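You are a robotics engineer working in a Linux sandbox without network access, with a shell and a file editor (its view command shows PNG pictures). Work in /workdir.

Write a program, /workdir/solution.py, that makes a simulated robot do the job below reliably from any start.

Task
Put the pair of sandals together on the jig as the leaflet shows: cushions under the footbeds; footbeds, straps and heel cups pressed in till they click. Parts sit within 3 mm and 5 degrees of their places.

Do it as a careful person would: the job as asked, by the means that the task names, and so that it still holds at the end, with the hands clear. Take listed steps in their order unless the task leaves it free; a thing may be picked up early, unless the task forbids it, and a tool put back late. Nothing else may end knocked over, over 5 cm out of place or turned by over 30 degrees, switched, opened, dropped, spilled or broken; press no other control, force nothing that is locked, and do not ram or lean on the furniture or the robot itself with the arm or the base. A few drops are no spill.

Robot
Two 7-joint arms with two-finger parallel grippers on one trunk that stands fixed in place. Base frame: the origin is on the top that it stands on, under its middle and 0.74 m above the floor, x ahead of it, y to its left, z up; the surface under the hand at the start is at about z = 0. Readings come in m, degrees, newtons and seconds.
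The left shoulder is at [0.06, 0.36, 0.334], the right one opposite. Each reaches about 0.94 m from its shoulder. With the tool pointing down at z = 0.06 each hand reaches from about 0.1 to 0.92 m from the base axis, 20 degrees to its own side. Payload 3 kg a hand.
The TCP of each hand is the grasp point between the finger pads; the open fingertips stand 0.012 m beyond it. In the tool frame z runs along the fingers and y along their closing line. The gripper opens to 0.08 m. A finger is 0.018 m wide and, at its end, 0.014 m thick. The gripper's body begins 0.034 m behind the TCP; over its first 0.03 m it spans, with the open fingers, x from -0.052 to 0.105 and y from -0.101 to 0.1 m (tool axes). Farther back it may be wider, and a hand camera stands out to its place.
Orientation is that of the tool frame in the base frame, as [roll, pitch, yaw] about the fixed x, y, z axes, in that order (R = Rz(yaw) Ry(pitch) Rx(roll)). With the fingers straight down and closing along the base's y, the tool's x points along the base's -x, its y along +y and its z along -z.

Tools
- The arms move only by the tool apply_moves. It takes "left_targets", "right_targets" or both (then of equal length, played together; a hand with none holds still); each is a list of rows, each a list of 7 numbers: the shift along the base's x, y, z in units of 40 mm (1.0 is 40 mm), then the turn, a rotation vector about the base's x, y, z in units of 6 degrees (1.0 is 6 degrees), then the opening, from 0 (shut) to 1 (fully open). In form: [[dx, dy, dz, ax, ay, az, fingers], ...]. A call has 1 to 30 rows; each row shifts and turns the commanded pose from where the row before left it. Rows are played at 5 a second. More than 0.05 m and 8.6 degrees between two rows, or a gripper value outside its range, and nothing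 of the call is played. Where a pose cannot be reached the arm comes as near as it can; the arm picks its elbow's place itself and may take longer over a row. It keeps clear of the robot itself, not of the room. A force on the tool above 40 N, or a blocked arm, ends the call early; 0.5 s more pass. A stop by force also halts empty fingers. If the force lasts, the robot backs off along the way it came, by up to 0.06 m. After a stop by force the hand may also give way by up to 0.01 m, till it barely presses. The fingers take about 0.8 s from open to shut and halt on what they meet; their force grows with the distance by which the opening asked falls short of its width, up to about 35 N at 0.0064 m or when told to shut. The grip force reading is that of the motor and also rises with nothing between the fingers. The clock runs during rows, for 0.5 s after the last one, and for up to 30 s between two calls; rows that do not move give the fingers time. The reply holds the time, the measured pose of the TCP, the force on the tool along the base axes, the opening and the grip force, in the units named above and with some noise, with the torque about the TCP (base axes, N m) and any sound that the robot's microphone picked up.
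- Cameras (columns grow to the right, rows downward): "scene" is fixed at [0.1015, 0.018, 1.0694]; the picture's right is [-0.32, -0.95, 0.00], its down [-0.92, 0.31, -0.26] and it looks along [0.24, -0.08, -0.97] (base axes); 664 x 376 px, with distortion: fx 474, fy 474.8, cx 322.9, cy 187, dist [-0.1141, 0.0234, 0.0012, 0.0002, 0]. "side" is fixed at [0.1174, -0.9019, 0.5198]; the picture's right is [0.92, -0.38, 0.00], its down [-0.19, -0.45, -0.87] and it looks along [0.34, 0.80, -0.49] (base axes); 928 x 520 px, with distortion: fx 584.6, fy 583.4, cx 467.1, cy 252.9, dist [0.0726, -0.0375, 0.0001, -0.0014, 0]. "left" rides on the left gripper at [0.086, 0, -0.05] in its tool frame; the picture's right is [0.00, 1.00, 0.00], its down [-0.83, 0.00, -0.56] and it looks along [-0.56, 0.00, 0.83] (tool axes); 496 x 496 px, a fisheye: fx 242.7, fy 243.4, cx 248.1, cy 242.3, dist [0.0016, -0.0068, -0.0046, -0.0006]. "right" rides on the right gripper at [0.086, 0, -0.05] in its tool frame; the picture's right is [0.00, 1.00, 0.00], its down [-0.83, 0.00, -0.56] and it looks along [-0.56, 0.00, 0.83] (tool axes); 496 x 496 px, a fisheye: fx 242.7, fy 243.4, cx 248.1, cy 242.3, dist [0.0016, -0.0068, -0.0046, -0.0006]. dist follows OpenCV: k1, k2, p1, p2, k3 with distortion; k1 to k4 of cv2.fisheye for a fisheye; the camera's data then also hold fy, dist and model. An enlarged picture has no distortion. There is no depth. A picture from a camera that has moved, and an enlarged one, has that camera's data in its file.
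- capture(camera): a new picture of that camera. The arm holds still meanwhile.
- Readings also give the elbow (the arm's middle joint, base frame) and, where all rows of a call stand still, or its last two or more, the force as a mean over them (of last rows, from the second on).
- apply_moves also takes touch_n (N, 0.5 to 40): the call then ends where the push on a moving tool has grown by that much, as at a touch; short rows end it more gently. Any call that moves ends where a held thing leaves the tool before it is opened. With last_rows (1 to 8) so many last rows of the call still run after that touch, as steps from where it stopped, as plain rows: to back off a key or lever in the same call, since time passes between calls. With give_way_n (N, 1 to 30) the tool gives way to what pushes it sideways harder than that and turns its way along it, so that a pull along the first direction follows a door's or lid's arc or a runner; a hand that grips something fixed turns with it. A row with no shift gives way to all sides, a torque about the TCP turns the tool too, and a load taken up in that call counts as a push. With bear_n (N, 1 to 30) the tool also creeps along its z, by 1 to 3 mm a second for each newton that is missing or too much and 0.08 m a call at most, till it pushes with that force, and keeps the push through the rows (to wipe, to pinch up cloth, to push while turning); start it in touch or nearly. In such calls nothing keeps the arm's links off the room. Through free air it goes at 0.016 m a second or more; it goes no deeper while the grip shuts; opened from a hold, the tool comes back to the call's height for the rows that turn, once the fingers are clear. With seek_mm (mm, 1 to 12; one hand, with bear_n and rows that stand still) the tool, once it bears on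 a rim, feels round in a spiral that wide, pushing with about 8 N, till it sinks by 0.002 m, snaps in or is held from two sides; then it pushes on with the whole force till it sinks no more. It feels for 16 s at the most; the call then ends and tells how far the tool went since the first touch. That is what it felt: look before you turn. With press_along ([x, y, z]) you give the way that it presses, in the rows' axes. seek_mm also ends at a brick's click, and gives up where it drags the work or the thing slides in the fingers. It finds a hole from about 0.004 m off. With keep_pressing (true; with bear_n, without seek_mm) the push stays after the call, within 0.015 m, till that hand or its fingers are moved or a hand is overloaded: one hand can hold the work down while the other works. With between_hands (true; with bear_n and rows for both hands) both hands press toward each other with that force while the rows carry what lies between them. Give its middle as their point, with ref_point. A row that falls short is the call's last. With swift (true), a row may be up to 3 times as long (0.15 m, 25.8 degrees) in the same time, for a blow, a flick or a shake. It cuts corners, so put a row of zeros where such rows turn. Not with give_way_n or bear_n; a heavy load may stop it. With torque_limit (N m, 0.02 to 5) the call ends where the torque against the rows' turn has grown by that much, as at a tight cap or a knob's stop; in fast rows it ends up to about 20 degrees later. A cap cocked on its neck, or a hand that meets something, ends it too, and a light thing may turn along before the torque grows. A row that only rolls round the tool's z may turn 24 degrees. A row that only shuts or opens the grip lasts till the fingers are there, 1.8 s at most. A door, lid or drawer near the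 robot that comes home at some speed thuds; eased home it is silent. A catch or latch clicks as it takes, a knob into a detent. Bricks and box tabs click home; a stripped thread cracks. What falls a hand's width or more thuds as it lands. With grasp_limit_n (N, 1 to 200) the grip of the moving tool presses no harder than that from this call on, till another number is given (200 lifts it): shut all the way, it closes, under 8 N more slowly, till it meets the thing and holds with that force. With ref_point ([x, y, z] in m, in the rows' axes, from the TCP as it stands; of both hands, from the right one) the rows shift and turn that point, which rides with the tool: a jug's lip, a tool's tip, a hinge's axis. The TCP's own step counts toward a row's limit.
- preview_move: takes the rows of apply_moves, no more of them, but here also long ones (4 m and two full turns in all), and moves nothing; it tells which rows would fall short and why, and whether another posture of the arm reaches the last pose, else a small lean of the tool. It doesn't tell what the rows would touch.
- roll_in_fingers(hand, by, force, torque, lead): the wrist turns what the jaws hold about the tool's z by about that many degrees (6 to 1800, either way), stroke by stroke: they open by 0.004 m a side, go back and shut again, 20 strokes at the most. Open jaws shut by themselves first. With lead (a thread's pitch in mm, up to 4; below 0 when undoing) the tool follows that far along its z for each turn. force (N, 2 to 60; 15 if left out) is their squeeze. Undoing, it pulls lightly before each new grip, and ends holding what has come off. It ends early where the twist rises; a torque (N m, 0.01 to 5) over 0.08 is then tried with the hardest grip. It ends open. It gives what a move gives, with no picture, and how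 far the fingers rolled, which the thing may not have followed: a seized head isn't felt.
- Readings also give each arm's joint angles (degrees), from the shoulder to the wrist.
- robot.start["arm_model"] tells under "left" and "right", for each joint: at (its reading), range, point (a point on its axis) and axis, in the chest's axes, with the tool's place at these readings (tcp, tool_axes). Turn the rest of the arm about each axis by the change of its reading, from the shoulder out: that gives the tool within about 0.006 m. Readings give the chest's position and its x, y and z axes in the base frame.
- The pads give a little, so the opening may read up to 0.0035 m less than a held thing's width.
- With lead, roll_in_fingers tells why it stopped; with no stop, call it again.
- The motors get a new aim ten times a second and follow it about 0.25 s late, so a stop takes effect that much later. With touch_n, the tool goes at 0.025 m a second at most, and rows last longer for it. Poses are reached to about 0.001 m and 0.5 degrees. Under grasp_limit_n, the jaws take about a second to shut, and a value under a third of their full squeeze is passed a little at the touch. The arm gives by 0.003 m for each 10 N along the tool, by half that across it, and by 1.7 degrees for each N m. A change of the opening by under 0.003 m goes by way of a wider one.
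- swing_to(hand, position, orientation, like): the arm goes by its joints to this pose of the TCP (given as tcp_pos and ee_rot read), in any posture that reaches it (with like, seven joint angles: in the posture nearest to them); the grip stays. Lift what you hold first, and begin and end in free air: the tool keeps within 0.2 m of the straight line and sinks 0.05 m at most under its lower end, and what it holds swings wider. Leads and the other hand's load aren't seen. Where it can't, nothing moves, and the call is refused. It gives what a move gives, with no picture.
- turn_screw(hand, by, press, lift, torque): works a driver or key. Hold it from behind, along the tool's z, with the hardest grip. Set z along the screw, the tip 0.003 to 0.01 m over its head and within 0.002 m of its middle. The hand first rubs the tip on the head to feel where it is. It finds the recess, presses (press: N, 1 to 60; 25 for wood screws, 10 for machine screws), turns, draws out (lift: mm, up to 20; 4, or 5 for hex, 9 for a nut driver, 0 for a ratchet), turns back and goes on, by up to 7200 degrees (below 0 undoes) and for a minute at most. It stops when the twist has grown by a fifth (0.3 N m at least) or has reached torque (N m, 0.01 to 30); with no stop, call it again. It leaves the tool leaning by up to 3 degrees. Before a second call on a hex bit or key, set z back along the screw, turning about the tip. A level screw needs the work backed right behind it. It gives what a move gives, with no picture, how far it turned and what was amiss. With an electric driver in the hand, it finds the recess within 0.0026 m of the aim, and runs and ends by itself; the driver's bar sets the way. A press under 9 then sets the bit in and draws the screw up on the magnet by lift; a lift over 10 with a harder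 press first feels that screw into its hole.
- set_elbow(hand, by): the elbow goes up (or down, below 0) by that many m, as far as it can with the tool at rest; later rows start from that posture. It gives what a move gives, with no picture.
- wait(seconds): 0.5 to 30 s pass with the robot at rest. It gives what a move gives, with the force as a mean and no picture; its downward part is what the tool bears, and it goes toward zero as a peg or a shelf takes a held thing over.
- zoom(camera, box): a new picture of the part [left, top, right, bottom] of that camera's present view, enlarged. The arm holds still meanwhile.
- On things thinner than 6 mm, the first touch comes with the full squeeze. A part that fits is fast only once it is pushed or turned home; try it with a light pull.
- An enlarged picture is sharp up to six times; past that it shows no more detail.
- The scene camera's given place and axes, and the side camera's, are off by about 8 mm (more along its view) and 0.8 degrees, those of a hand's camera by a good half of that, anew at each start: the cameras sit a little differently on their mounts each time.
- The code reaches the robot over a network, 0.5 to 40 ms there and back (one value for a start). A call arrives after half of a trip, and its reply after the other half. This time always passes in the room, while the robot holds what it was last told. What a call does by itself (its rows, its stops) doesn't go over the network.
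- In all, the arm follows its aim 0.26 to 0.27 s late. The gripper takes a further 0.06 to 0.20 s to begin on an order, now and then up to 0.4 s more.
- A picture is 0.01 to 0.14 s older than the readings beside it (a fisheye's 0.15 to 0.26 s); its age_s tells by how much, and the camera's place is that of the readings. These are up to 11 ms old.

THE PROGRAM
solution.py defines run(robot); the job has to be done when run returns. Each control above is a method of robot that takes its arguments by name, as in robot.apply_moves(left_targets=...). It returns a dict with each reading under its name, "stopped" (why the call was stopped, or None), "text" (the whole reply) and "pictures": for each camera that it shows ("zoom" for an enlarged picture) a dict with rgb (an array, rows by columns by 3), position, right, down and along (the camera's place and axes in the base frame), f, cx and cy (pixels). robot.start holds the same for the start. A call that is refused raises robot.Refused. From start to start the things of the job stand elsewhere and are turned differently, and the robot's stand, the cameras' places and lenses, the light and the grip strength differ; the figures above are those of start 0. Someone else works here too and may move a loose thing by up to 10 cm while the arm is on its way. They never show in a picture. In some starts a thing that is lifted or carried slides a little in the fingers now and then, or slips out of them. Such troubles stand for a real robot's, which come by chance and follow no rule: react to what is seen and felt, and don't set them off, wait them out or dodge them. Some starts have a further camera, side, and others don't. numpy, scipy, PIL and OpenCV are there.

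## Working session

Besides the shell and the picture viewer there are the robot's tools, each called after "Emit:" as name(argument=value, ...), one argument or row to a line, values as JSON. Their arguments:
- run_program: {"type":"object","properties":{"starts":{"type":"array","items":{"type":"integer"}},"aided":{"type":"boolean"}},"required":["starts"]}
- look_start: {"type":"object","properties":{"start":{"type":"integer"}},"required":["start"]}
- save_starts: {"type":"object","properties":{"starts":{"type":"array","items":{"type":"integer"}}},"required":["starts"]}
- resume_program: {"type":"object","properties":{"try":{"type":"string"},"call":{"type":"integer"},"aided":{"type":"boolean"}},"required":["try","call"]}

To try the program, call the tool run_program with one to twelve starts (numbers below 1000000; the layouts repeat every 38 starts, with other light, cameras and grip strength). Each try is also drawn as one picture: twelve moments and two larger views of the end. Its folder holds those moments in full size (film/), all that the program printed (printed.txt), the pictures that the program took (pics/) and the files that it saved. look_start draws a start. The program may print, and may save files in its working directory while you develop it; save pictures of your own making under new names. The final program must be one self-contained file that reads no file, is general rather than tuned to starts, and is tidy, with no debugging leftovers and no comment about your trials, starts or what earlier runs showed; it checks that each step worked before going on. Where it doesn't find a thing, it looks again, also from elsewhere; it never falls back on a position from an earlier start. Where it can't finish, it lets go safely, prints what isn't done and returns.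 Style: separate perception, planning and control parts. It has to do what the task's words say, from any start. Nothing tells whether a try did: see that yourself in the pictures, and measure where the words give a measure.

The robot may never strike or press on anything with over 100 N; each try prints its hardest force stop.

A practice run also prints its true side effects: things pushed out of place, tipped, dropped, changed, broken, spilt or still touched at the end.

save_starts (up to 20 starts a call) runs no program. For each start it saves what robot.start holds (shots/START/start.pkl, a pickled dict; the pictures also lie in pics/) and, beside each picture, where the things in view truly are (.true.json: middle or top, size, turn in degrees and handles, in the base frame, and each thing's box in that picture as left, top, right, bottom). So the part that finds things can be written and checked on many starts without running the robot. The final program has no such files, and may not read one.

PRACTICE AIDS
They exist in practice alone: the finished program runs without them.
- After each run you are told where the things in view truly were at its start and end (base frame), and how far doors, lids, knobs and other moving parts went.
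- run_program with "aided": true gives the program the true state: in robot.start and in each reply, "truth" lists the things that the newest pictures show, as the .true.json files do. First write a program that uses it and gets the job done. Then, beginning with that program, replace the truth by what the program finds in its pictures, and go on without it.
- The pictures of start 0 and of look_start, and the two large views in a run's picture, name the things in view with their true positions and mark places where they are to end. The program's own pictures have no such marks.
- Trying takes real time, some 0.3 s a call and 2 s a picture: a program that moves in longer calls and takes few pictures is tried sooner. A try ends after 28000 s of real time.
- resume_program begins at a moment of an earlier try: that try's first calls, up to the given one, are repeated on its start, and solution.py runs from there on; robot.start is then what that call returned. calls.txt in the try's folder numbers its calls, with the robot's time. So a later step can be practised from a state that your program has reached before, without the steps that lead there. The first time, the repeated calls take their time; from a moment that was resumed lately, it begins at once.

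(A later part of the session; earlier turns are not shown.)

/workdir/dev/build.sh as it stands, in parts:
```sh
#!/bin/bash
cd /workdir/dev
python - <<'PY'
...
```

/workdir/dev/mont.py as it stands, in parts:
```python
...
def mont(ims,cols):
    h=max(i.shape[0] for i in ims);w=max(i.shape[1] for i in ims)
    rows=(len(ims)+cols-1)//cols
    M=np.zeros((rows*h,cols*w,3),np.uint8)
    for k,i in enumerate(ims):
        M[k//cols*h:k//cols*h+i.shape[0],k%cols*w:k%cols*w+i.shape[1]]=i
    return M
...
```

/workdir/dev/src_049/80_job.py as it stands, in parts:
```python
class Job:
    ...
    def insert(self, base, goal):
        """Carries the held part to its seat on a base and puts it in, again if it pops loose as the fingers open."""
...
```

View /workdir/runs/050_start208/film.png

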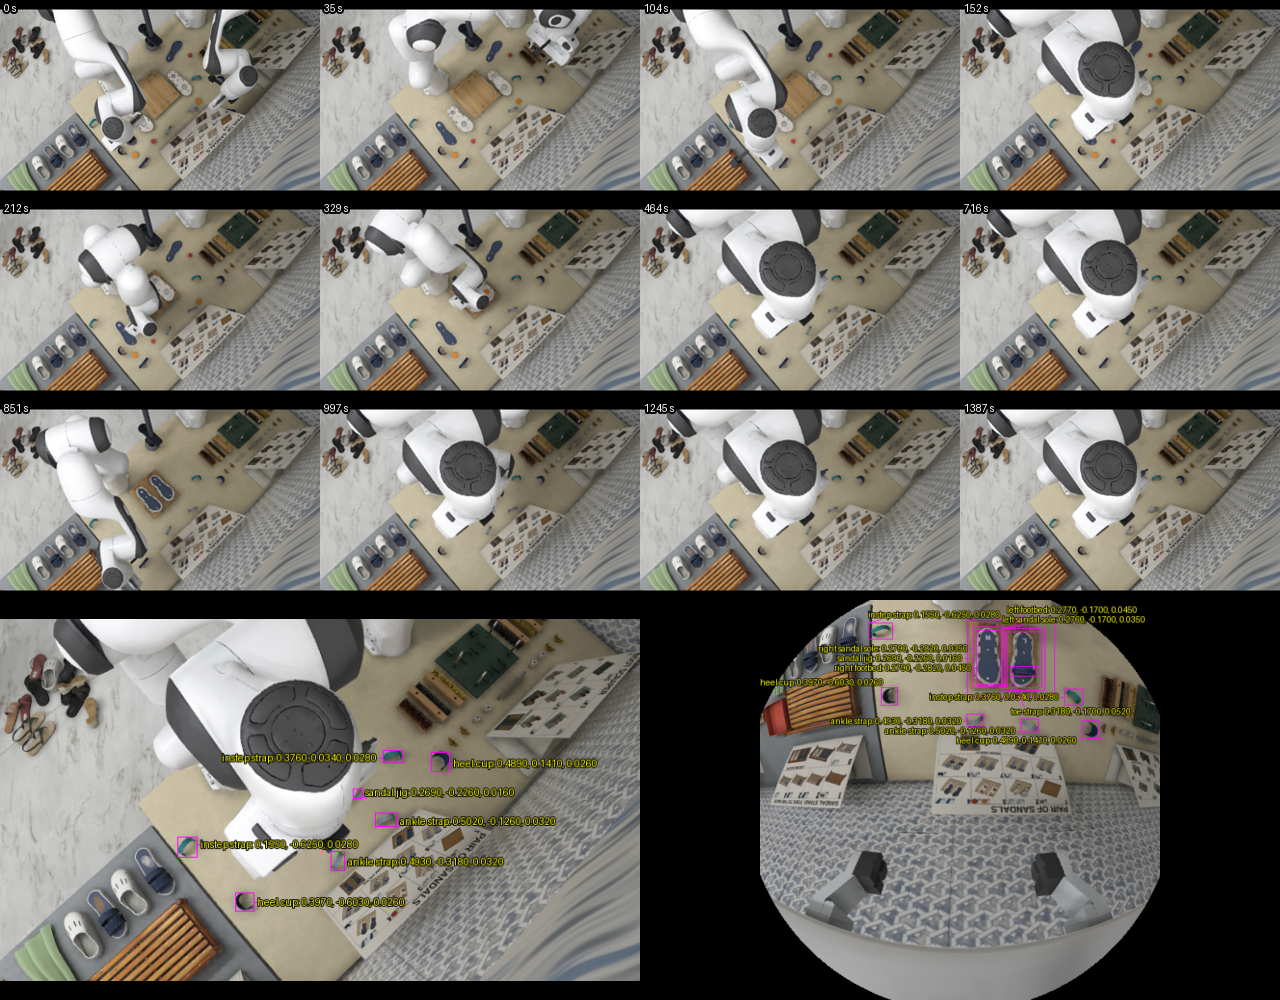

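```bash
cd /workdir; cat dev/src/80_job.py
```

```text
class Job:
    """Goes through the leaflet's steps, checking each and trying again where one goes wrong."""
    TRIES = 14
    PECKS = ((0, 0), (0.7, 0), (-0.7, 0), (0, 0.7), (0, -0.7), (1.5, 0), (-1.5, 0), (2.3, 0), (-2.3, 0))
    PRESSES = (12, 12, 14, 18, 22)

    def __init__(self, robot):
        self.scene = Scene()
        self.mover = Mover(robot, self.scene)
        self.scout = Scout(self.mover, self.scene)
        self.done, self.doubts, self.tried, self.relayed, self.clicks = [], [], [], [], 0

    def work(self):
        self.mover.take_turn(HANDS[1])
        self.mover.park()
        self.scout.get_bearings()
        for kind, side in STEPS:
            self.step(kind, side)
            self.done.append((kind, side))
        for sole in [self.scene.all_of(kind)[0] for kind in SOLES.values()]:
            if not any(self.scout.inspect(sole, sole.base) for _ in range(3)):
                self.doubts.append(f"the {sole.kind.name} no longer sits right on the jig")

    @property
    def new_clicks(self):
        return self.mover.body.latched - self.clicks

    def step(self, kind, side):
        base = self.scene.base_for(kind, side)
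        for_later = sorted(self.scene.loose(kind), key=lambda part: side * part.middle[1])[1:]
        for _ in range(self.TRIES):
            try:
                if self.mover.load:
                    self.set_down()
                    self.scout.find_again(base)
                    if kind in FOOTBEDS.values():
                        self.redo_cushions(base, side)
                self.scout.find_lost()
                if self.mount(kind, base, for_later):
                    self.clicks += kind.clicks
                    return self.make_fast(base)
            except Impasse:
                raise
            except Setback as setback:
                print(f"Trying again: {setback}.")
        raise Impasse(f"the {kind.name} couldn't be put in")

    def redo_cushions(self, base, side):
        """Goes through the steps of a sole's cushions again, as one that isn't quite in keeps the footbed out."""
        for cushion in [part for part in self.scene.things if part.base is base and part.kind.drop]:
            cushion.base = None
            self.step(cushion.kind, side)

    def make_fast(self, base):
        """Presses the parts on a base home again, one by one, while one of them has been heard to come loose."""
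        riders = [part for kind in KINDS[::-1] for part in self.scene.all_of(kind) if part.base is base and kind.clicks]
        for hand, part in product(HANDS, riders):
            if self.new_clicks < 0 and (stop := self.mover.planner().pressing(hand, part)):
                with suppress(Setback):
                    self.press(hand, stop)
        if self.new_clicks < 0:
            self.doubts.append(f"a part on the {base.kind.name} came loose and didn't click in again")
        self.clicks += self.new_clicks

    def reach(self, hand, stop):
        """Brings an empty hand above a stop, with its fingers set for it."""
        self.mover.take_turn(hand)
        self.mover.go(stop.postures, stop.costs)
        self.mover.arm.grip(stop.opening)
        return self.mover.arm

    def press(self, hand, stop):
        arm = self.reach(hand, stop)
        arm.settle(raised(stop.tool, stop.lift), MM)
        with self.mover.descent():
            arm.sink(raised(stop.tool, 3 * MM))
            arm.bear_down(self.PRESSES[0], stop.tool)

    def jog(self, part, seat):
        """Pushes a cushion that hangs on the rim of its pocket toward the middle, and pats it down."""
        hand, width = self.mover.arm.hand, part.kind.holds[0].width * MM
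        if stop := self.mover.planner(part).jogging(hand, part, seat):
            arm = self.reach(hand, stop)
            with self.mover.descent():
                arm.sink(raised(stop.tool, 14 * MM))
                with self.mover.descent():
                    arm.settle(stop.tool, 0.7 * MM)
                    arm.grip(width - 5 * MM)
                    arm.grip(stop.opening)
                arm.grip(width / 2)
                arm.plunge(raised(stop.tool, 10 * MM), 14 * MM, 8)

    def ease_in(self, part, base):
        """Looks whether a part that is about at its seat sits in it, and helps a cushion to; tells whether it does."""
        kind = part.kind
        for _ in range(4 if kind.drop else 1):
            if part in self.scene.things and deviation(kind, part.pose, seat_on(base, kind))[0] < 10 * MM:
                if kind.drop:
                    with suppress(Setback):
                        self.jog(part, seat_on(base, kind))
                if self.scout.inspect(part, base):
                    part.base = base
                    return True
        return False

    def mount(self, kind, base, for_later):
        """Brings a part into its seat, or else a step nearer to that; tells whether it sits."""
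        if self.scene.lacking(kind):
            self.scout.survey([kind])
        if any(self.ease_in(part, base) for part in self.scene.loose(kind)):
            return True
        if self.scene.lost:
            return False
        seat, loose = seat_on(base, kind), self.scene.loose(kind)
        reluctance = {part: len(history(part, self.tried)) + 2.5 * (part in for_later) for part in loose}
        for part in sorted(loose, key=reluctance.get):
            planner = self.mover.planner(part)
            transfer = planner.to_seat(part, seat, self.tried)
            if transfer and (transfer.hold.cost < UNSURE or part in self.relayed):
                self.pick(transfer)
                self.insert(base, transfer.goal)
                return True
            if transfer := planner.relay(part, self.tried) or planner.clearance(part, self.tried):
                self.pick(transfer)
                self.set_down(carry(transfer.goal, transfer.part.kind.shape.middle) * (1, 1, 0))
                self.relayed.append(self.tried.pop().part)
                return False
        raise Impasse(f"no {kind.name} was found that a hand can take")

    def pick(self, transfer):
        mover, part, hold = self.mover, transfer.part, transfer.hold
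        grasp = inverse(part.pose) @ transfer.pick.tool
        self.tried.append(transfer)
        arm = self.reach(transfer.hand, transfer.pick)
        self.look_at(part, 5 * MM)
        self.scout.glance(arm.view(), part.middle)
        room = mover.planner(part).room(part.pose @ grasp, part, hold, leeway=0.7 * MM)
        if room is None:
            raise Setback("there is no room for the hand")
        arm.grip(room[0])
        arm.settle(raised(part.pose @ grasp, transfer.pick.lift), 1.5 * MM)
        with mover.descent():
            arm.sink(raised(part.pose @ grasp, 20 * MM))
            self.look_at(part, 3 * MM)
            arm.sink(part.pose @ grasp)
            arm.settle(part.pose @ grasp, 0.7 * MM)
            arm.grip(0)
            if not -4.5 * MM < arm.opening - hold.width * MM < 6 * MM:
                arm.grip(room[0])
                self.scene.lose(part)
                raise Setback(f"the {part.kind.name} isn't between the fingers as it should be")
            in_hand = in_fingers(part.pose @ grasp, part, hold)
            in_hand[[0, 2], 3] = (inverse(arm.tool) @ part.pose)[[0, 2], 3]
            mover.load, mover.body.let_slip = Load(part, hold, in_hand), False
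        self.look_at_load()

    def look_at(self, part, reach):
        if not self.scout.track(part, reach=reach):
            self.scene.lose(part)
            raise Setback(f"the {part.kind.name} isn't where it was")

    def look_at_load(self):
        if not self.scout.measure_load():
            raise Setback(f"the {self.mover.load.part.kind.name} can't be made out in the fingers")

    def insert(self, base, goal):
        """Carries the held part to its seat on a base and puts it in, again if it pops loose as the fingers open."""
        mover, arm, part = self.mover, self.mover.arm, self.mover.load.part
        berth = mover.planner(part).seating(arm.hand, mover.load, goal)
        if berth is None:
            raise Setback(f"the {part.kind.name} can't be put in as it sits in the fingers")
        stop, on_base = berth.stop, inverse(base.pose) @ berth.pose
        mover.go(stop.postures, stop.costs)
        self.look_at_load()
        self.scout.track(base, play(2, 2, 0.5, 0, 0, 1.5), 3 * MM)
        arm.settle(raised(base.pose @ on_base, stop.lift) @ inverse(mover.load.pose), 2 * MM)
        with mover.descent():
            self.feel_in(base, on_base)
            latched = mover.body.latched
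            for _ in range(3):
                arm.grip(stop.opening)
                if mover.body.latched >= latched:
                    break
                arm.grip(0)
                arm.bear_down(self.PRESSES[0], arm.tool)
                if mover.body.latched < latched:
                    self.feel_in(base, on_base)
            self.let_go(stop.opening)
            part.pose = raised(base.pose @ on_base, -part.kind.drop * MM)
            views = [] if part.kind.clicks else [arm.view(part)]
        if views and not self.scout.sits(part, part.pose, [arm.view(part), *views]):
            raise Setback(f"the {part.kind.name} doesn't sit right")
        part.base = base

    def feel_in(self, base, on_base):
        """Lowers the held part into its seat, a little to another side each time that it meets the rim instead."""
        mover, arm, kind = self.mover, self.mover.arm, self.mover.load.part.kind
        rim, bottomed = (kind.lead - kind.drop) * MM, 0

        def tool_at(height):
            return raised(base.pose @ on_base, height) @ inverse(mover.load.pose)

        for ahead, aside in self.PECKS:
            arm.sink(tool_at(rim + 10 * MM))
            self.look_at_load()
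            self.scout.track(base, play(0.7, 0.7, 0.3, 0, 0, 0.4), 1.5 * MM)
            offset = frame(MM * (aside * arm.tool[:3, 1] + ahead * np.cross(Z, arm.tool[:3, 1])))
            arm.settle(offset @ tool_at(rim + 2 * MM), 0.55 * MM)
            latched = mover.body.latched
            arm.plunge(offset @ tool_at(rim - 2 * MM), rim + 2 * MM, 5)
            height = arm.tool[2, 3] - tool_at(0)[2, 3]
            tips = carry(arm.tool, finger_skin(arm.opening))[:, 2].min() - base.pose[2, 3] - SOLE_TOP * MM
            if kind.drop and tips < 0.7 * MM:
                arm.move(raised(arm.tool, 1.4 * MM - tips))
                return
            if not kind.clicks and height < (-MM if kind.drop else 2 * MM):
                return
            if kind.clicks and height < 2.5 * MM:
                bottomed += 1
                for force in self.PRESSES:
                    if mover.body.latched <= latched:
                        arm.bear_down(force, tool_at(0))
            if mover.body.latched > latched:
                return
            mover.check_load()
            if bottomed == 2:
                break
        raise Setback(f"the {kind.name} doesn't go into its place")

    def let_go(self, opening):
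        self.mover.load = None
        self.mover.arm.grip(opening)

    def set_down(self, *spots):
        """Lays the held part on a free place of the table, at one of the given spots if that can be."""
        mover, arm = self.mover, self.mover.arm
        seen = self.scout.measure_load()
        part, hold, in_hand = mover.load
        planner = mover.planner(part)
        kind, side = STEPS[len(self.done)]
        seat = seat_on(self.scene.base_for(kind, side), kind) if part.kind is kind else None
        spots = [*spots, *planner.free_spots]
        berth = planner.berth(arm.hand, part.kind, hold, in_hand, spots, arm.posture[None], seat)
        if berth is None:
            return self.lower_here()
        mover.go(berth.stop.postures, berth.stop.costs)
        seen &= self.scout.measure_load()
        with mover.descent():
            if seen and is_at(part, arm.tool @ in_hand):
                arm.sink(raised(berth.stop.tool, 12 * MM))
            arm.move(raised(berth.stop.tool, -2 * MM), 3 * MM, touch_n=4)
            self.let_go(berth.stop.opening)
            part.pose = berth.rest
        return self.look_at(part, 7 * MM)

    def lower_here(self):
        """Lowers the held part straight down till it touches something, and lets go."""
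        arm, part = self.mover.arm, self.mover.load.part
        with self.mover.descent():
            arm.move(raised(arm.tool, -arm.tool[2, 3]), 5 * MM, touch_n=3)
            part.pose = arm.tool @ self.mover.load.pose
            self.scene.lose(part)
            self.let_go(arm.opening + 12 * MM)

    def wind_up(self):
        """Lets go of what is still held, takes the hand clear and tells what isn't done."""
        for way_out in (self.set_down, self.lower_here):
            if self.mover.load:
                with suppress(Setback):
                    way_out()
        with suppress(Setback):
            self.mover.park()
        names = {side: name for name, side in SIDES.items()}
        open_points = [f"the {names[side]} sandal lacks its {kind.name.removeprefix(names[side] + ' ')}"
                       for kind, side in STEPS[len(self.done):]] + self.doubts
        print(f"Not done: {'; '.join(open_points)}." if open_points else "Both sandals are together.")


def run(robot):
    job = Job(robot)
    try:
        job.work()
    except Exception as trouble:
        print(f"Giving up: {trouble}.")
    job.wind_up()
```

```bash
cd /workdir; cat dev/src/45_plan.py
```

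```text
PARKED = DEG * np.array([0, -25, 0, 100, 0, 105, 0])
# A stop of the hand: the tool's pose, how far the fingers may open there, how far above it the swings begin and end,
# the postures for that upper pose with their costs, and a cost for how cramped and how hidden it is.
Stop = namedtuple("Stop", "tool opening lift postures costs cost")
# A transfer of a part, held by one of its holds, from where it lies to a goal pose.
Transfer = namedtuple("Transfer", "cost hand part hold pick goal")
# A pose in which a part is let go over the origin, and the one in which it then comes to rest.
Landing = namedtuple("Landing", "cost pose rest")
# The same at a place of the table or at a seat, with the hand's stop there.
Berth = namedtuple("Berth", "cost stop pose rest")


def other_hand(hand):
    return HANDS[hand == HANDS[0]]


def cheapest(options):
    return min(filter(None, options), key=lambda option: option.cost, default=None)


def history(part, transfers):
    """Those of some transfers that were tried with a part, or with one of its kind where it lies now."""
    near = part.kind.shape.radius + 0.02
    return [old for old in transfers
            if old.part is part or old.part.kind is part.kind and length(old.pick.tool[:3, 3] - part.middle) < near]


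def repetition(transfer, failed):
    """A cost for taking or putting a part as in transfers that failed."""
    def alike(a, b):
        return length(difference(a, b)[1]) < 0.2

    return sum(3 * (old.hand == transfer.hand and alike(old.pick.tool, transfer.pick.tool))
               + 2 * alike(old.goal, transfer.goal) + (old.hold.point is transfer.hold.point)
               for old in history(transfer.part, failed))


def joined(cost, hand, part, hold, pick, place, goal, failed):
    """The transfer between two stops, with those postures favoured at the first from which the second is near."""
    costs = pick.costs + (place.costs + 0.5 * travel(pick.postures[:, None], place.postures)).min(1)
    transfer = Transfer(cost + pick.cost + place.cost, hand, part, hold, pick._replace(costs=costs), goal)
    return transfer._replace(cost=transfer.cost + costs.min() + repetition(transfer, failed))


def in_fingers(tool, part, hold):
    """A part's pose in the tool frame once the fingers have closed on it, which centres it and squares it up."""
    pose = inverse(tool) @ part.pose
    point, axis = carry(pose, np.multiply(hold.point, MM)), pose[:3, :3] @ hold.axis
    squaring = unit(np.cross(axis, Y)) * np.arctan(length(np.cross(axis, Y)) / (axis[1] + 1e-12))
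    return nudge([*point * (1, 0, 1), *squaring]) @ frame(-point) @ pose


def askew(part, hold, shares):
    """Grasps in which the fingers come in askew or off centre, so that they shift the part as they close.

    Each row of shares, from -1 to 1, tells how far a grasp departs from the hold in each way. Gives their costs,
    by how much they miss what the pads can do, their closing lines, the openings that they need and the tool's poses.
    """
    is_round, can_slide = part.kind.turns == ROUND, part.sparse_skin[:, 2].min() < 10 * MM
    limits = (58 * DEG, 25 * DEG * (not is_round), min(20 * DEG, 5 / hold.width), (35 - hold.width / 2) * can_slide,
              hold.width / 3 * is_round, (14 - hold.rise) / 2, np.pi)
    tilt, skew, roll, sweep, ahead, rise, side = (limits * shares).T
    rise, gape = rise + (14 + hold.rise) / 2, np.abs([sweep, skew, roll]).T @ (2, 18, 22)
    axes = turn(2, side) @ hold.axis if is_round else np.outer(np.where(side > 0, 1, -1), hold.axis)
    axis = axes @ part.pose[:3, :3].T
    down = unit(axis * axis[:, 2:] - Z)
    level = np.stack([np.cross(axis, down), axis, down], -1) @ turn(2, skew) @ turn(0, roll)
    tools = np.tile(frame(carry(part.pose, np.multiply(hold.point, MM))), (len(shares), 1, 1))
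    tools[:, :3, 3] += MM * dot(level, np.c_[ahead, sweep, -rise][:, None])
    tools[:, :3, :3] = level @ turn(1, tilt)
    upper_pad = rise - sweep * np.sin(roll) + hold.width / 2 * np.abs(np.sin(roll))
    off_tip = upper_pad * np.cos(tilt) - ahead * np.sin(tilt) - 12.4
    off_flank = np.abs(upper_pad * np.sin(tilt) + ahead * np.cos(tilt)) - 9
    misses = [off_tip, off_flank, hold.width + gape - 73, 20 * (np.abs(axis[:, 2]) - 0.7)]
    costs = hold.cost + np.abs([skew, roll, sweep, ahead, rise, (off_tip + 2).clip(0)]).T @ (5, 8, 0.1, 0.5, 0.3, 1)
    return costs, np.clip(misses, 0, None).sum(0), axes, (hold.width + gape) * MM, tools


def overhangs(part, tool, opening, leeway):
    """Whether a hand that rises from a pose would catch on a part."""
    skin = carry(inverse(tool), part.skin[::2])
    boxes = hand_boxes(opening) + [[leeway], [-leeway]]
    boxes[:len(PALM_BOXES), 1, 2] += max(0, 2.5 * MM - 1.5 * leeway)
    return any(np.less(*crossing(skin, skin - 0.2 * tool[2, :3], *box)).any() for box in boxes[::-1])


def landings(kind, in_hand):
    """Ways to let go of a held part on the table, so that it lies in one of its rests or tips into it from a lean."""
    for index, rest in enumerate(rests(kind)):
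        axis = unit(np.cross(Z, rest[:3, :3] @ in_hand[2, :3]))
        rotations = Rotation.from_rotvec(np.outer(np.arange(100) * DEG, axis)).as_matrix() @ rest[:3, :3]
        heights = ((kind.shape.centroid - kind.shape.edges[:, 0]) @ rotations[:, 2].T).max(0)
        crest = np.argmax(np.append(heights, 0) < np.maximum.accumulate(np.append(heights, 0)) - 0.05 * MM)
        for degrees in range(int(0.55 * crest) + 1):
            pose = resting(kind, rotations[degrees])
            tool = pose @ inverse(in_hand)
            palm, hand = (carry(tool, skin)[:, 2].min() for skin in (PALM_SKIN, Pilot.HAND_SKIN))
            fall = max(0, 4 * MM - palm, 1.5 * MM - hand)
            if fall < (2 if kind.undersides else 5) * MM and lean(tool) > np.pi - Planner.STEEPEST:
                yield Landing(20 * bool(index) + 6 * degrees / crest + 2 * (1 + tool[2, 2]), raised(pose, fall), rest)
                break


class Planner:
    """Plans where a hand takes, puts and looks at things, with the other arm parked and some things left out."""
    TILTS = DEG * np.array([0, 14, -14, 23, -23, 28, -28, 32, -32, 40, -40, 46, -46, 50, -50, 54, -54, 58, -58])
    SPARES = ((14 * MM, 0), (10 * MM, 0.3), (7 * MM, 1.5))
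    STEEPEST = 66 * DEG
    PALM_CORNERS, FINGER_CORNERS = (np.concatenate([box_skin(*box, 0.045) for box in boxes])
                                    for boxes in (PALM_BOXES, FINGER_BOXES))

    def __init__(self, chains, scene, *left_out):
        self.chains, self.scene, self.things = chains, scene, scene.others(*left_out)
        self.terrain = Terrain(scene.points(*left_out))
        self.pilots = {hand: Pilot(chains[hand], self.terrain, chains[other_hand(hand)], PARKED) for hand in HANDS}
        self.foot_gap, self._entries = self.pilots[HANDS[0]].foot_gap, {}

    def room(self, tool, part, hold, leeway=0):
        """The opening with which the hand fits around a part, and a cost for how tight that is, or None."""
        palm, width, leeway = carry(tool, PALM_SKIN), hold.width * MM, leeway + 0.7 * MM * bool(hold.gape)
        if lean(tool) < np.pi - self.STEEPEST or self.terrain.headroom(palm, 4 * MM).min() < 2.5 * MM - leeway:
            return None
        foot_gap = self.foot_gap(carry(tool, Pilot.HAND_SKIN)).min()
        for spare, cost in self.SPARES if foot_gap > MM - 3 * leeway else ():
            opening = min(width + hold.gape * MM + spare, WIDEST)
            fingers = carry(tool, np.concatenate([*map(finger_skin, np.linspace(width + 5 * MM, opening, 3))]))
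            is_clear = self.terrain.headroom(fingers, 2 * MM).min() > MM - leeway
            if is_clear and not overhangs(part, tool, opening, leeway):
                tight = [self.terrain.headroom(palm, margin * MM).min() < 4 * MM for margin in (8, 12, 18)]
                return opening, cost + 0.5 * sum(tight) + 4 * max(0, 1 - foot_gap / (8 * MM))
        return None

    def stop(self, hand, tool, part, hold, leeway=0):
        """How a hand gets to a pose at which it holds a part; None where it can't."""
        room = self.room(tool, part, hold, leeway)
        if room is None:
            return None
        skin, hand_skin = part.sparse_skin, carry(tool, Pilot.HAND_SKIN)
        depth = max(skin[:, 2].max() - hand_skin[:, 2].min(),
                    -self.terrain.headroom(np.r_[skin, hand_skin], 18 * MM).min())
        lift = np.clip(depth + 26 * MM, 0.05, 0.14)
        key = (hand, *np.round(tool[:3, 3] / 0.004), *np.round(tool[:3, :2].ravel(), 1))
        if key not in self._entries:
            self._entries[key] = self.pilots[hand].entry(tool, raised(tool, lift))
        postures, costs = self._entries[key]
        if not len(postures):
            return None
        hidden = 1 - in_sight(skin + 15 * MM * Z, carry(tool, CAMERA_MOUNT[:3, 3]) + 15 * MM * Z, self.things).mean()
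        return Stop(tool, room[0], lift, postures, costs, room[1] + 2 * hidden)

    def grasps(self, part, holds):
        """Ways to take a part, the easiest first: a cost, the hold and the tool poses that fit, from the deepest on."""
        bearings = turn(2, 2 * np.pi * np.arange(ROUND) / ROUND)
        options = [(hold.cost + 4.5 * abs(tilt), hold, tilt) for hold in holds for tilt in self.TILTS]
        for cost, hold, tilt in sorted(options, key=lambda option: option[0]):
            point = carry(part.pose, np.multiply(hold.point, MM))
            rises = MM * np.arange(hold.rise, min(11.6 / np.cos(tilt), 9 / abs(np.sin(tilt) + 1e-9)), 0.7)
            axes = bearings @ hold.axis if part.kind.turns == ROUND else [hold.axis, -hold.axis]
            for axis in axes @ part.pose[:3, :3].T:
                if abs(axis[2]) < 0.7:
                    down = unit(axis * axis[2] - Z)
                    rotation = np.transpose([np.cross(axis, down), axis, down]) @ turn(1, tilt)
                    tools = [frame(point - rise * down, rotation) for rise in rises]
                    yield cost + 2 * abs(axis[2]), hold, filter(partial(self.room, part=part, hold=hold), tools)

    def awkward_grasps(self, part):
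        """Grasps for a part in a tight corner, found by varying its holds at random till the hand has room."""
        random, found = np.random.default_rng(0), []
        for hold in part.kind.holds:
            shares, least = random.uniform(-1, 1, (1200 // len(part.kind.holds), 7)), np.inf
            for spread in np.geomspace(0.5, 0.02, 100):
                steps = random.normal(0, spread, shares.shape) * (random.random(shares.shape) < 0.5)
                trials = np.clip(shares + steps, -1, 1)
                rating = self.rate_askew(*askew(part, hold, trials))
                shares, least = np.where((rating < least)[:, None], trials, shares), np.minimum(rating, least)
            for cost, off_pad, axis, opening, tool in zip(*askew(part, hold, shares)):
                varied = hold._replace(axis=axis, gape=opening / MM - hold.width)
                if not off_pad and (room := self.room(tool, part, varied)):
                    found.append((cost + room[1] + 3 * (1 + tool[2, 2]), varied, [tool]))
        return sorted(found, key=lambda grasp: grasp[0])[:200]

    def rate_askew(self, costs, off_pad, _, openings, tools):
        """A cost for each of many grasps, made up mostly of by how much the hand lacks room."""
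        finger = self.FINGER_CORNERS + Y * (openings[:, None, None] + 8 * MM) / 2
        for points, beside, above in ((self.PALM_CORNERS, 8, 2.6), (np.hstack([finger, finger * (1, -1, 1)]), 2, 0.5)):
            points = points @ tools[:, :3, :3].transpose(0, 2, 1) + tools[:, None, :3, 3]
            gaps = np.array([self.terrain.headroom(points, beside * MM) / MM - above, self.foot_gap(points) / MM - 1])
            least = gaps.min(2)
            costs = costs + (4 * (-least).clip(0) + 0.3 * (4 - least).clip(0)).sum(0) + (gaps < 0).sum((0, 2))
        return costs + 10 * off_pad

    def to_seat(self, part, seat, failed):
        """The easiest transfer of a part to its seat, unlike those that failed; None if there is none."""
        best, kind = None, part.kind
        goals = [Thing(kind, pose) for pose in twins(kind, raised(seat, kind.drop * MM))]
        moves = [goal.pose @ inverse(part.pose) for goal in goals]
        for cost, hold, tools in self.grasps(part, [hold for hold in kind.holds if hold.cost < FLIMSY]):
            if best and cost + 1.5 > best.cost:
                continue
            tool = next((tool for tool in tools
                         if any(self.room(move @ tool, goal, hold) for move, goal in zip(moves, goals))), None)
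            for hand in HANDS if tool is not None else ():
                pick = self.stop(hand, tool, part, hold)
                if pick is None or (best and cost + pick.cost + pick.costs.min() + 1 > best.cost):
                    continue
                for move, goal in zip(moves, goals):
                    if place := self.stop(hand, move @ tool, goal, hold):
                        slant = 3 * (1 + place.tool[2, 2])
                        best = cheapest([best, joined(cost + slant, hand, part, hold, pick, place, goal.pose, failed)])
        return best

    def seating(self, hand, load, goal):
        """How a hand puts a part, as it now sits in the fingers, at a goal pose or one that looks the same, or None."""
        for pose in twins(load.part.kind, goal):
            above = Thing(load.part.kind, raised(pose, 2 * MM))
            if stop := self.stop(hand, above.pose @ inverse(load.pose), above, load.hold, leeway=MM):
                return Berth(stop.cost, stop, pose, raised(pose, -above.kind.drop * MM))
        return None

    def pressing(self, hand, part):
        """How a hand sets its shut fingertips on a part's crown; None where it can't."""
        for rotation in turn(2, [0, np.pi]) @ DOWN:
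            tool = part.pose @ frame(np.multiply(part.kind.crown, MM) + FINGERTIP * Z, rotation)
            postures, costs = self.pilots[hand].entry(tool, raised(tool, 0.08))
            if len(postures):
                return Stop(tool, 0, 0.08, postures, costs, 0)
        return None

    def jogging(self, hand, part, seat):
        """How a hand sets its fingers around a seat, one of them beside where a part hangs on its rim, or None."""
        above, aside = Thing(part.kind, raised(seat, part.kind.drop * MM)), unit((part.middle - seat[:3, 3])[:2])
        stops = (self.stop(hand, tool, above, hold) for _, hold, tools in self.grasps(above, part.kind.holds[:1])
                 for tool in islice(tools, 1) if abs(tool[:2, 1] @ aside) > 0.75)
        return cheapest(islice(filter(None, stops), 6))

    def relay(self, part, failed):
        """The easiest transfer of a part to a free place elsewhere, upright if that can be; None if there is none."""
        usual = self.grasps(part, part.kind.holds) if len(history(part, failed)) % 4 < 3 else ()
        return self.relay_by(usual, part, failed) or self.relay_by(self.awkward_grasps(part), part, failed)

    def relay_by(self, grasps, part, failed):
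        options = []
        for cost, hold, tools in grasps:
            for tool in islice(tools, 1):
                if landing := cheapest(landings(part.kind, in_fingers(tool, part, hold))):
                    options.append((cost + landing.cost, hold, tool))
        best, spots = None, [spot for spot in self.free_spots if length(spot - part.middle) > 0.13]
        for (cost, hold, tool), hand in product(sorted(options, key=lambda option: option[0]), HANDS):
            if best and cost + 1.5 > best.cost:
                break
            pick, in_hand = self.stop(hand, tool, part, hold), in_fingers(tool, part, hold)
            if pick and (berth := self.berth(hand, part.kind, hold, in_hand, spots, pick.postures)):
                best = cheapest([best, joined(cost, hand, part, hold, pick, berth.stop, berth.pose, failed)])
        return best

    @cached_property
    def bare(self):
        return cKDTree(self.scene.bare)

    @cached_property
    def free_spots(self):
        """Some spots of bare table, those first that are well clear of all else, near the jig and in easy reach."""
        jig = self.scene.all_of(JIG)[0].middle
        spots = lattice(np.arange(0.16, 0.62, 0.02), jig[1] + np.arange(-0.5, 0.5, 0.02), [0])
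        spots = spots[(self.bare.query(spots)[0] < 5 * MM) & (self.terrain.headroom(spots, 0.03) == 0)]
        strain = np.min([np.abs(length((spots - chain.shoulder)[:, :2]) - 0.48) + 0.3 * length(jig - chain.shoulder)
                         for chain in self.chains.values()], axis=0)
        crowd = sum(np.sqrt(-self.terrain.headroom(spots, margin).clip(-0.3)) for margin in (0.06, 0.09, 0.12, 0.18))
        return spread_out(spots[np.argsort(strain + 0.3 * length(spots - jig) + 0.5 * crowd)], 0.05, 20)

    def berth(self, hand, kind, hold, in_hand, spots, postures, seat=None):
        """How a hand, coming from some postures, can let go of a part at the first of some spots that will do, or None.

        If it can be, the part is turned so that it can be taken from there to a seat.
        """
        for landing, spot in product(sorted(landings(kind, in_hand), key=lambda option: option.cost), spots):
            options = []
            for place in [frame(spot, rotation) for rotation in turn(2, np.arange(12) * 30 * DEG)]:
                pose, rest = place @ landing.pose, place @ landing.rest
                shadow = Thing(kind, rest).sparse_skin * (1, 1, 0)
                bare = self.bare.query(shadow + 15 * MM * unit(shadow - spot))[0] < 8 * MM
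                if bare.mean() > 0.95 and self.terrain.headroom(shadow, 18 * MM).min() == 0:
                    if stop := self.stop(hand, pose @ inverse(in_hand), Thing(kind, pose), hold):
                        costs = stop.costs + 0.5 * travel(postures[:, None], stop.postures)
                        options.append(Berth(stop.cost + costs.min(), stop, pose, rest))
            for option in sorted(options, key=lambda option: option.cost):
                if seat is None or self.to_seat(Thing(kind, option.rest), seat, ()):
                    return option
            if options:
                return cheapest(options)
        return None

    def clearance(self, part, failed):
        """A relay of a loose neighbour that keeps the hands from a part; None if that wouldn't help."""
        def distance(other):
            return cKDTree(other.sparse_skin).query(part.middle)[0]

        neighbours = sorted((other for other in self.scene.loose(*KINDS) if other is not part), key=distance)[:4]
        for count in range(1, len(neighbours) + 1):
            if Planner(self.chains, self.scene, part, *neighbours[:count]).relay(part, ()):
                relays = (Planner(self.chains, self.scene, other).relay(other, failed)
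                          for other in neighbours[count - 1::-1])
                return next(filter(None, relays), None)
        return None

    def outlook(self, hand, point, distance, earlier=()):
        """Postures, with their costs, from which a hand's camera sees a point, unlike the earlier tool poses."""
        def traits(tool):
            lens = carry(tool, CAMERA_MOUNT[:3, 3])
            return np.r_[tool[:3, 0], 2 * unit(point - lens) @ tool[:3, :3], 2 * unit(point - lens)]

        options, pilot, known = [], self.pilots[hand], [traits(tool) for tool in earlier]
        for bearing, slant, yaw, pitch in DEG * lattice(range(0, 360, 45), (10, 25, 38), range(0, 360, 45), (0, 25)):
            sight, rotation = turn(2, bearing) @ turn(1, slant) @ Z, turn(2, yaw) @ DOWN @ turn(1, pitch)
            tool = frame(point + distance * sight - rotation @ CAMERA_MOUNT[:3, 3], rotation)
            aside, below, _ = -sight @ rotation @ CAMERA_MOUNT[:3, :3]
            if np.hypot(aside, below + 0.2) < 0.36:
                novelty = min((length(traits(tool) - other) for other in known), default=0)
                options.append((abs(slant - 25 * DEG) + 0.3 * pitch - novelty, tool, sight))
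        found = []
        for cost, tool, sight in sorted(options, key=lambda option: option[0]):
            ray = point + np.linspace(0.1, distance, 12)[:, None] * sight
            if min(self.terrain.headroom(carry(tool, Pilot.HAND_SKIN), 0.03).min() - 0.03,
                   self.terrain.headroom(ray, 18 * MM).min()) > 0:
                postures, costs = pilot.rated_postures(tool)
                if len(postures) and pilot.foot_gap(ray * (1, 1, 0)).min() > -0.04:
                    found.append((postures, costs + 3 * cost))
            if len(found) == 6:
                break
        return tuple(map(np.concatenate, zip(*found))) or (np.zeros((0, 7)), np.zeros(0))

    def station(self, hand, y):
        """Postures, with their costs, from which a hand's camera looks down on a strip of the table."""
        rotation = turn(2, -np.sign(self.pilots[hand].chain.shoulder[1]) * 90 * DEG) @ DOWN @ turn(1, 20 * DEG)
        return self.pilots[hand].rated_postures(frame((0.42, y, 0.5) - rotation @ CAMERA_MOUNT[:3, 3], rotation))
```

```bash
cd /workdir; ls runs/050_start208/pics | wc -l; ls runs/050_start208/pics | grep png | tr '\n' ' ' | cut -c1-6000; echo; awk '$2>560 && $2<860' runs/050_start208/calls.txt | tr '\n' ';' | cut -c1-7000; cat dev/mont.py
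```

```text
622
000_left.png 000_right.png 000_scene.png 000_side.png 006_right.png 007_zoom.png 010_right.png 014_right.png 017_right.png 021_right.png 024_right.png 028_right.png 031_right.png 034_right.png 038_right.png 041_right.png 045_right.png 050_left.png 053_left.png 056_left.png 060_zoom.png 064_left.png 067_zoom.png 071_zoom.png 074_zoom.png 079_zoom.png 083_zoom.png 086_zoom.png 090_right.png 093_zoom.png 097_right.png 098_zoom.png 099_zoom.png 100_zoom.png 101_zoom.png 102_zoom.png 104_zoom.png 105_zoom.png 106_zoom.png 107_zoom.png 110_right.png 111_zoom.png 112_zoom.png 114_zoom.png 115_zoom.png 116_zoom.png 119_right.png 120_zoom.png 122_zoom.png 123_zoom.png 124_zoom.png 128_right.png 129_zoom.png 130_zoom.png 131_zoom.png 132_zoom.png 133_zoom.png 134_zoom.png 135_zoom.png 136_zoom.png 137_zoom.png 138_zoom.png 139_zoom.png 141_zoom.png 145_left.png 150_right.png 151_zoom.png 152_zoom.png 153_zoom.png 157_right.png 158_zoom.png 159_zoom.png 160_zoom.png 167_zoom.png 168_left.png 172_zoom.png 179_left.png 182_left.png 183_left.png 186_left.png 187_left.png 194_left.png 197_zoom.png 204_zoom.png 205_right.png 208_zoom.png 214_right.png 217_right.png 218_right.png 221_right.png 222_right.png 228_right.png 231_zoom.png 238_zoom.png 239_left.png 243_zoom.png 249_zoom.png 253_zoom.png 254_zoom.png 257_zoom.png 258_zoom.png 265_zoom.png 268_zoom.png 273_zoom.png 274_left.png 277_zoom.png 283_zoom.png 287_zoom.png 288_zoom.png 291_zoom.png 292_left.png 298_zoom.png 301_zoom.png 309_zoom.png 310_right.png 313_zoom.png 320_zoom.png 324_zoom.png 325_zoom.png 329_zoom.png 330_zoom.png 336_zoom.png 340_zoom.png 344_zoom.png 345_right.png 348_zoom.png 354_zoom.png 358_zoom.png 359_zoom.png 363_zoom.png 364_right.png 370_zoom.png 373_zoom.png 389_zoom.png 393_zoom.png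 394_zoom.png 399_zoom.png 400_right.png 404_right.png 409_right.png 414_right.png 415_zoom.png 418_right.png 419_right.png 435_zoom.png 436_right.png 439_zoom.png 445_zoom.png 448_zoom.png 449_zoom.png 453_zoom.png 454_zoom.png 465_zoom.png 466_left.png 469_zoom.png 478_left.png 479_zoom.png 482_left.png 483_zoom.png 486_left.png 487_zoom.png 488_zoom.png 493_right.png 496_right.png 500_right.png 503_right.png 504_zoom.png 508_left.png 512_right.png 513_zoom.png 514_zoom.png 517_right.png 520_right.png 521_zoom.png 525_right.png 526_zoom.png 530_left.png 533_left.png 534_zoom.png 542_zoom.png 545_zoom.png 548_zoom.png 555_left.png 558_left.png 559_zoom.png 560_zoom.png 564_left.png 565_zoom.png 566_zoom.png 571_zoom.png 574_zoom.png 577_zoom.png 581_zoom.png 584_zoom.png 587_zoom.png 590_right.png 591_zoom.png 592_zoom.png 595_zoom.png 599_zoom.png 602_zoom.png 606_zoom.png 609_zoom.png 612_zoom.png 620_left.png 624_left.png 625_zoom.png 626_zoom.png 627_zoom.png 635_zoom.png 638_zoom.png 642_zoom.png 650_left.png 654_right.png 657_right.png 658_zoom.png 661_zoom.png 664_zoom.png 667_zoom.png 671_right.png 672_zoom.png 675_zoom.png 678_zoom.png 681_zoom.png 685_right.png 688_right.png 692_right.png 693_zoom.png 698_zoom.png 699_right.png 702_zoom.png 707_zoom.png 711_zoom.png 712_zoom.png 715_zoom.png 716_right.png 723_right.png 726_right.png 729_right.png 732_right.png 733_zoom.png 738_left.png 742_right.png 743_zoom.png 744_zoom.png 745_zoom.png 748_right.png 751_right.png 752_zoom.png 755_right.png 756_zoom.png 760_left.png 763_left.png 764_zoom.png 765_zoom.png 768_zoom.png 771_zoom.png 775_zoom.png 782_zoom.png 785_zoom.png 788_zoom.png 798_left.png 799_zoom.png 800_zoom.png 803_left.png 804_zoom.png 805_zoom.png 806_zoom.png 811_zoom.png 814_zoom.png 817_zoom.png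 821_zoom.png 824_zoom.png 827_zoom.png 830_right.png 831_zoom.png 832_zoom.png 835_zoom.png 838_zoom.png 841_zoom.png 847_left.png 848_zoom.png 851_zoom.png 855_zoom.png 858_zoom.png 861_left.png 862_zoom.png 863_zoom.png 864_zoom.png 865_zoom.png 868_zoom.png 871_zoom.png 874_zoom.png 881_zoom.png 885_zoom.png 888_zoom.png 895_right.png 898_right.png 899_zoom.png 902_zoom.png 906_zoom.png 909_zoom.png 912_right.png 913_zoom.png 916_zoom.png 919_zoom.png 922_zoom.png 927_right.png 930_right.png 934_right.png 935_zoom.png 

492 566.6 s swing_to;493 568.7 s swing_to;494 570.5 s swing_to;495 572.4 s swing_to;496 574.4 s swing_to;497 575.5 s wait;498 575.5 s zoom;499 580.6 s swing_to;500 581.7 s wait;501 581.7 s zoom;502 584.5 s swing_to;503 585.5 s wait;504 585.5 s zoom;505 589.1 s swing_to;506 591.5 s swing_to;507 593.9 s swing_to;508 595.7 s swing_to;509 597.4 s swing_to;510 598.4 s wait;511 598.4 s capture;512 602.7 s swing_to;513 603.7 s wait;514 603.7 s capture;515 604.1 s zoom;516 605.9 s zoom;517 609.9 s swing_to;518 610.9 s wait;519 610.9 s capture;520 611.3 s zoom;521 613.6 s zoom;522 617.8 s swing_to;523 621.1 s swing_to;524 625.4 s swing_to;525 626.4 s wait;526 626.5 s zoom;527 630.1 s swing_to;528 631.2 s wait;529 631.2 s zoom;530 634.2 s swing_to;531 635.2 s wait;532 635.3 s zoom;533 645.3 s swing_to;534 646.4 s wait;535 646.4 s zoom;536 650.2 s swing_to;537 651.3 s wait;538 651.3 s zoom;539 654.2 s swing_to;540 655.2 s wait;541 655.2 s zoom;542 666.0 s swing_to;543 667.0 s wait;544 667.1 s capture;545 667.4 s zoom;546 669.4 s zoom;547 674.9 s swing_to;548 675.9 s wait;549 675.9 s zoom;550 679.8 s swing_to;551 680.9 s wait;552 680.9 s zoom;553 683.0 s swing_to;554 684.0 s wait;555 684.1 s zoom;556 690.8 s swing_to;557 694.5 s swing_to;558 695.5 s wait;559 695.5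 s zoom;560 699.9 s swing_to;561 700.9 s wait;562 700.9 s zoom;563 706.1 s swing_to;564 707.1 s wait;565 707.1 s zoom;566 713.2 s swing_to;567 716.3 s swing_to;568 718.0 s swing_to;569 720.8 s swing_to;570 722.3 s swing_to;571 723.3 s wait;572 723.3 s capture;573 727.1 s swing_to;574 729.4 s swing_to;575 730.4 s wait;576 730.4 s capture;577 730.7 s zoom;578 732.0 s zoom;579 733.4 s zoom;580 736.9 s swing_to;581 738.2 s swing_to;582 742.0 s swing_to;583 745.9 s swing_to;584 746.8 s swing_to;585 747.8 s wait;586 747.9 s zoom;587 752.4 s swing_to;588 753.4 s wait;589 753.5 s zoom;590 755.8 s swing_to;591 756.8 s wait;592 756.9 s zoom;593 779.4 s apply_moves;594 798.8 s swing_to;595 801.1 s swing_to;596 803.0 s swing_to;597 805.3 s swing_to;598 806.3 s wait;599 806.4 s capture;600 810.6 s swing_to;601 814.1 s swing_to;602 815.1 s wait;603 815.2 s capture;604 818.4 s swing_to;605 819.5 s wait;606 819.5 s capture;607 819.8 s zoom;608 826.1 s swing_to;609 827.1 s wait;610 827.1 s zoom;611 832.9 s swing_to;612 833.9 s wait;613 834.0 s zoom;614 838.7 s swing_to;615 839.7 s wait;616 839.8 s zoom;617 851.3 s swing_to;618 852.3 s wait;619 852.4 s capture;620 852.7 s zoom;621 858.9 s swing_to;622 859.9 s wait;623 859.9 s zoom;
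import cv2,numpy as np,sys
def mont(ims,cols):
    h=max(i.shape[0] for i in ims);w=max(i.shape[1] for i in ims)
    rows=(len(ims)+cols-1)//cols
    M=np.zeros((rows*h,cols*w,3),np.uint8)
    for k,i in enumerate(ims):
        M[k//cols*h:k//cols*h+i.shape[0],k%cols*w:k%cols*w+i.shape[1]]=i
    return M
if __name__=='__main__':
    cv2.imwrite(sys.argv[1],mont([cv2.imread(f) for f in sys.argv[3:]],int(sys.argv[2])))
```

```bash
cd /workdir; sed -n 385,470p runs/050_start208/calls.txt | tr '\n' ';'; cat > /tmp/m.py <<'E'
import cv2,sys,numpy as np
sys.path.insert(0,'/workdir/dev')
from mont import mont
d=sys.argv[1]; ims=[]
for n in sys.argv[4:]:
    im=cv2.imread(f'{d}/pics/{n}.png'); s=420/max(im.shape[:2]); im=cv2.resize(im,None,fx=s,fy=s,interpolation=cv2.INTER_AREA)
    cv2.putText(im,n,(4,16),0,0.55,(0,0,255),2); ims.append(im)
cv2.imwrite(sys.argv[2],mont(ims,int(sys.argv[3])))
E
python3 /tmp/m.py runs/050_start208 /tmp/a.png 4 435_zoom 436_right 439_zoom 445_zoom 465_zoom 466_left 469_zoom 478_left 479_zoom 482_left 483_zoom 486_left
```

```text
385 419.5 s apply_moves;386 420.3 s apply_moves;387 421.0 s apply_moves;388 421.8 s apply_moves;389 423.9 s apply_moves;390 425.2 s apply_moves;391 426.3 s apply_moves;392 428.6 s swing_to;393 430.6 s swing_to;394 432.4 s apply_moves;395 433.4 s wait;396 433.4 s zoom;397 433.4 s capture;398 435.3 s apply_moves;399 436.3 s wait;400 436.3 s zoom;401 437.7 s apply_moves;402 438.4 s apply_moves;403 440.1 s apply_moves;404 441.2 s apply_moves;405 442.3 s wait;406 442.3 s zoom;407 443.9 s swing_to;408 444.9 s wait;409 444.9 s zoom;410 445.0 s zoom;411 445.8 s apply_moves;412 447.7 s apply_moves;413 448.7 s wait;414 448.8 s zoom;415 448.8 s zoom;416 449.7 s apply_moves;417 450.4 s apply_moves;418 452.6 s apply_moves;419 453.5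 s apply_moves;420 454.6 s apply_moves;421 464.0 s swing_to;422 467.4 s swing_to;423 468.3 s apply_moves;424 469.4 s wait;425 469.4 s zoom;426 469.4 s capture;427 475.0 s apply_moves;428 476.1 s wait;429 476.1 s zoom;430 477.6 s apply_moves;431 479.2 s apply_moves;432 480.7 s apply_moves;433 482.5 s apply_moves;434 486.7 s swing_to;435 488.1 s swing_to;436 489.1 s wait;437 489.1 s capture;438 489.5 s zoom;439 495.6 s swing_to;440 496.7 s wait;441 496.7 s capture;442 497.0 s zoom;443 501.1 s swing_to;444 502.1 s wait;445 502.1 s capture;446 502.5 s zoom;447 503.7 s zoom;448 506.7 s swing_to;449 507.6 s apply_moves;450 510.7 s swing_to;451 511.8 s wait;452 511.8 s capture;453 513.4 s swing_to;454 514.4 s wait;455 514.4 s capture;456 516.9 s swing_to;457 517.9 s wait;458 517.9 s capture;459 520.3 s swing_to;460 521.4 s wait;461 521.4 s capture;462 521.5 s zoom;463 524.9 s swing_to;464 526.8 s swing_to;465 527.8 s wait;466 527.8 s capture;467 529.8 s swing_to;468 533.0 s swing_to;469 534.0 s wait;470 534.0 s capture;
```

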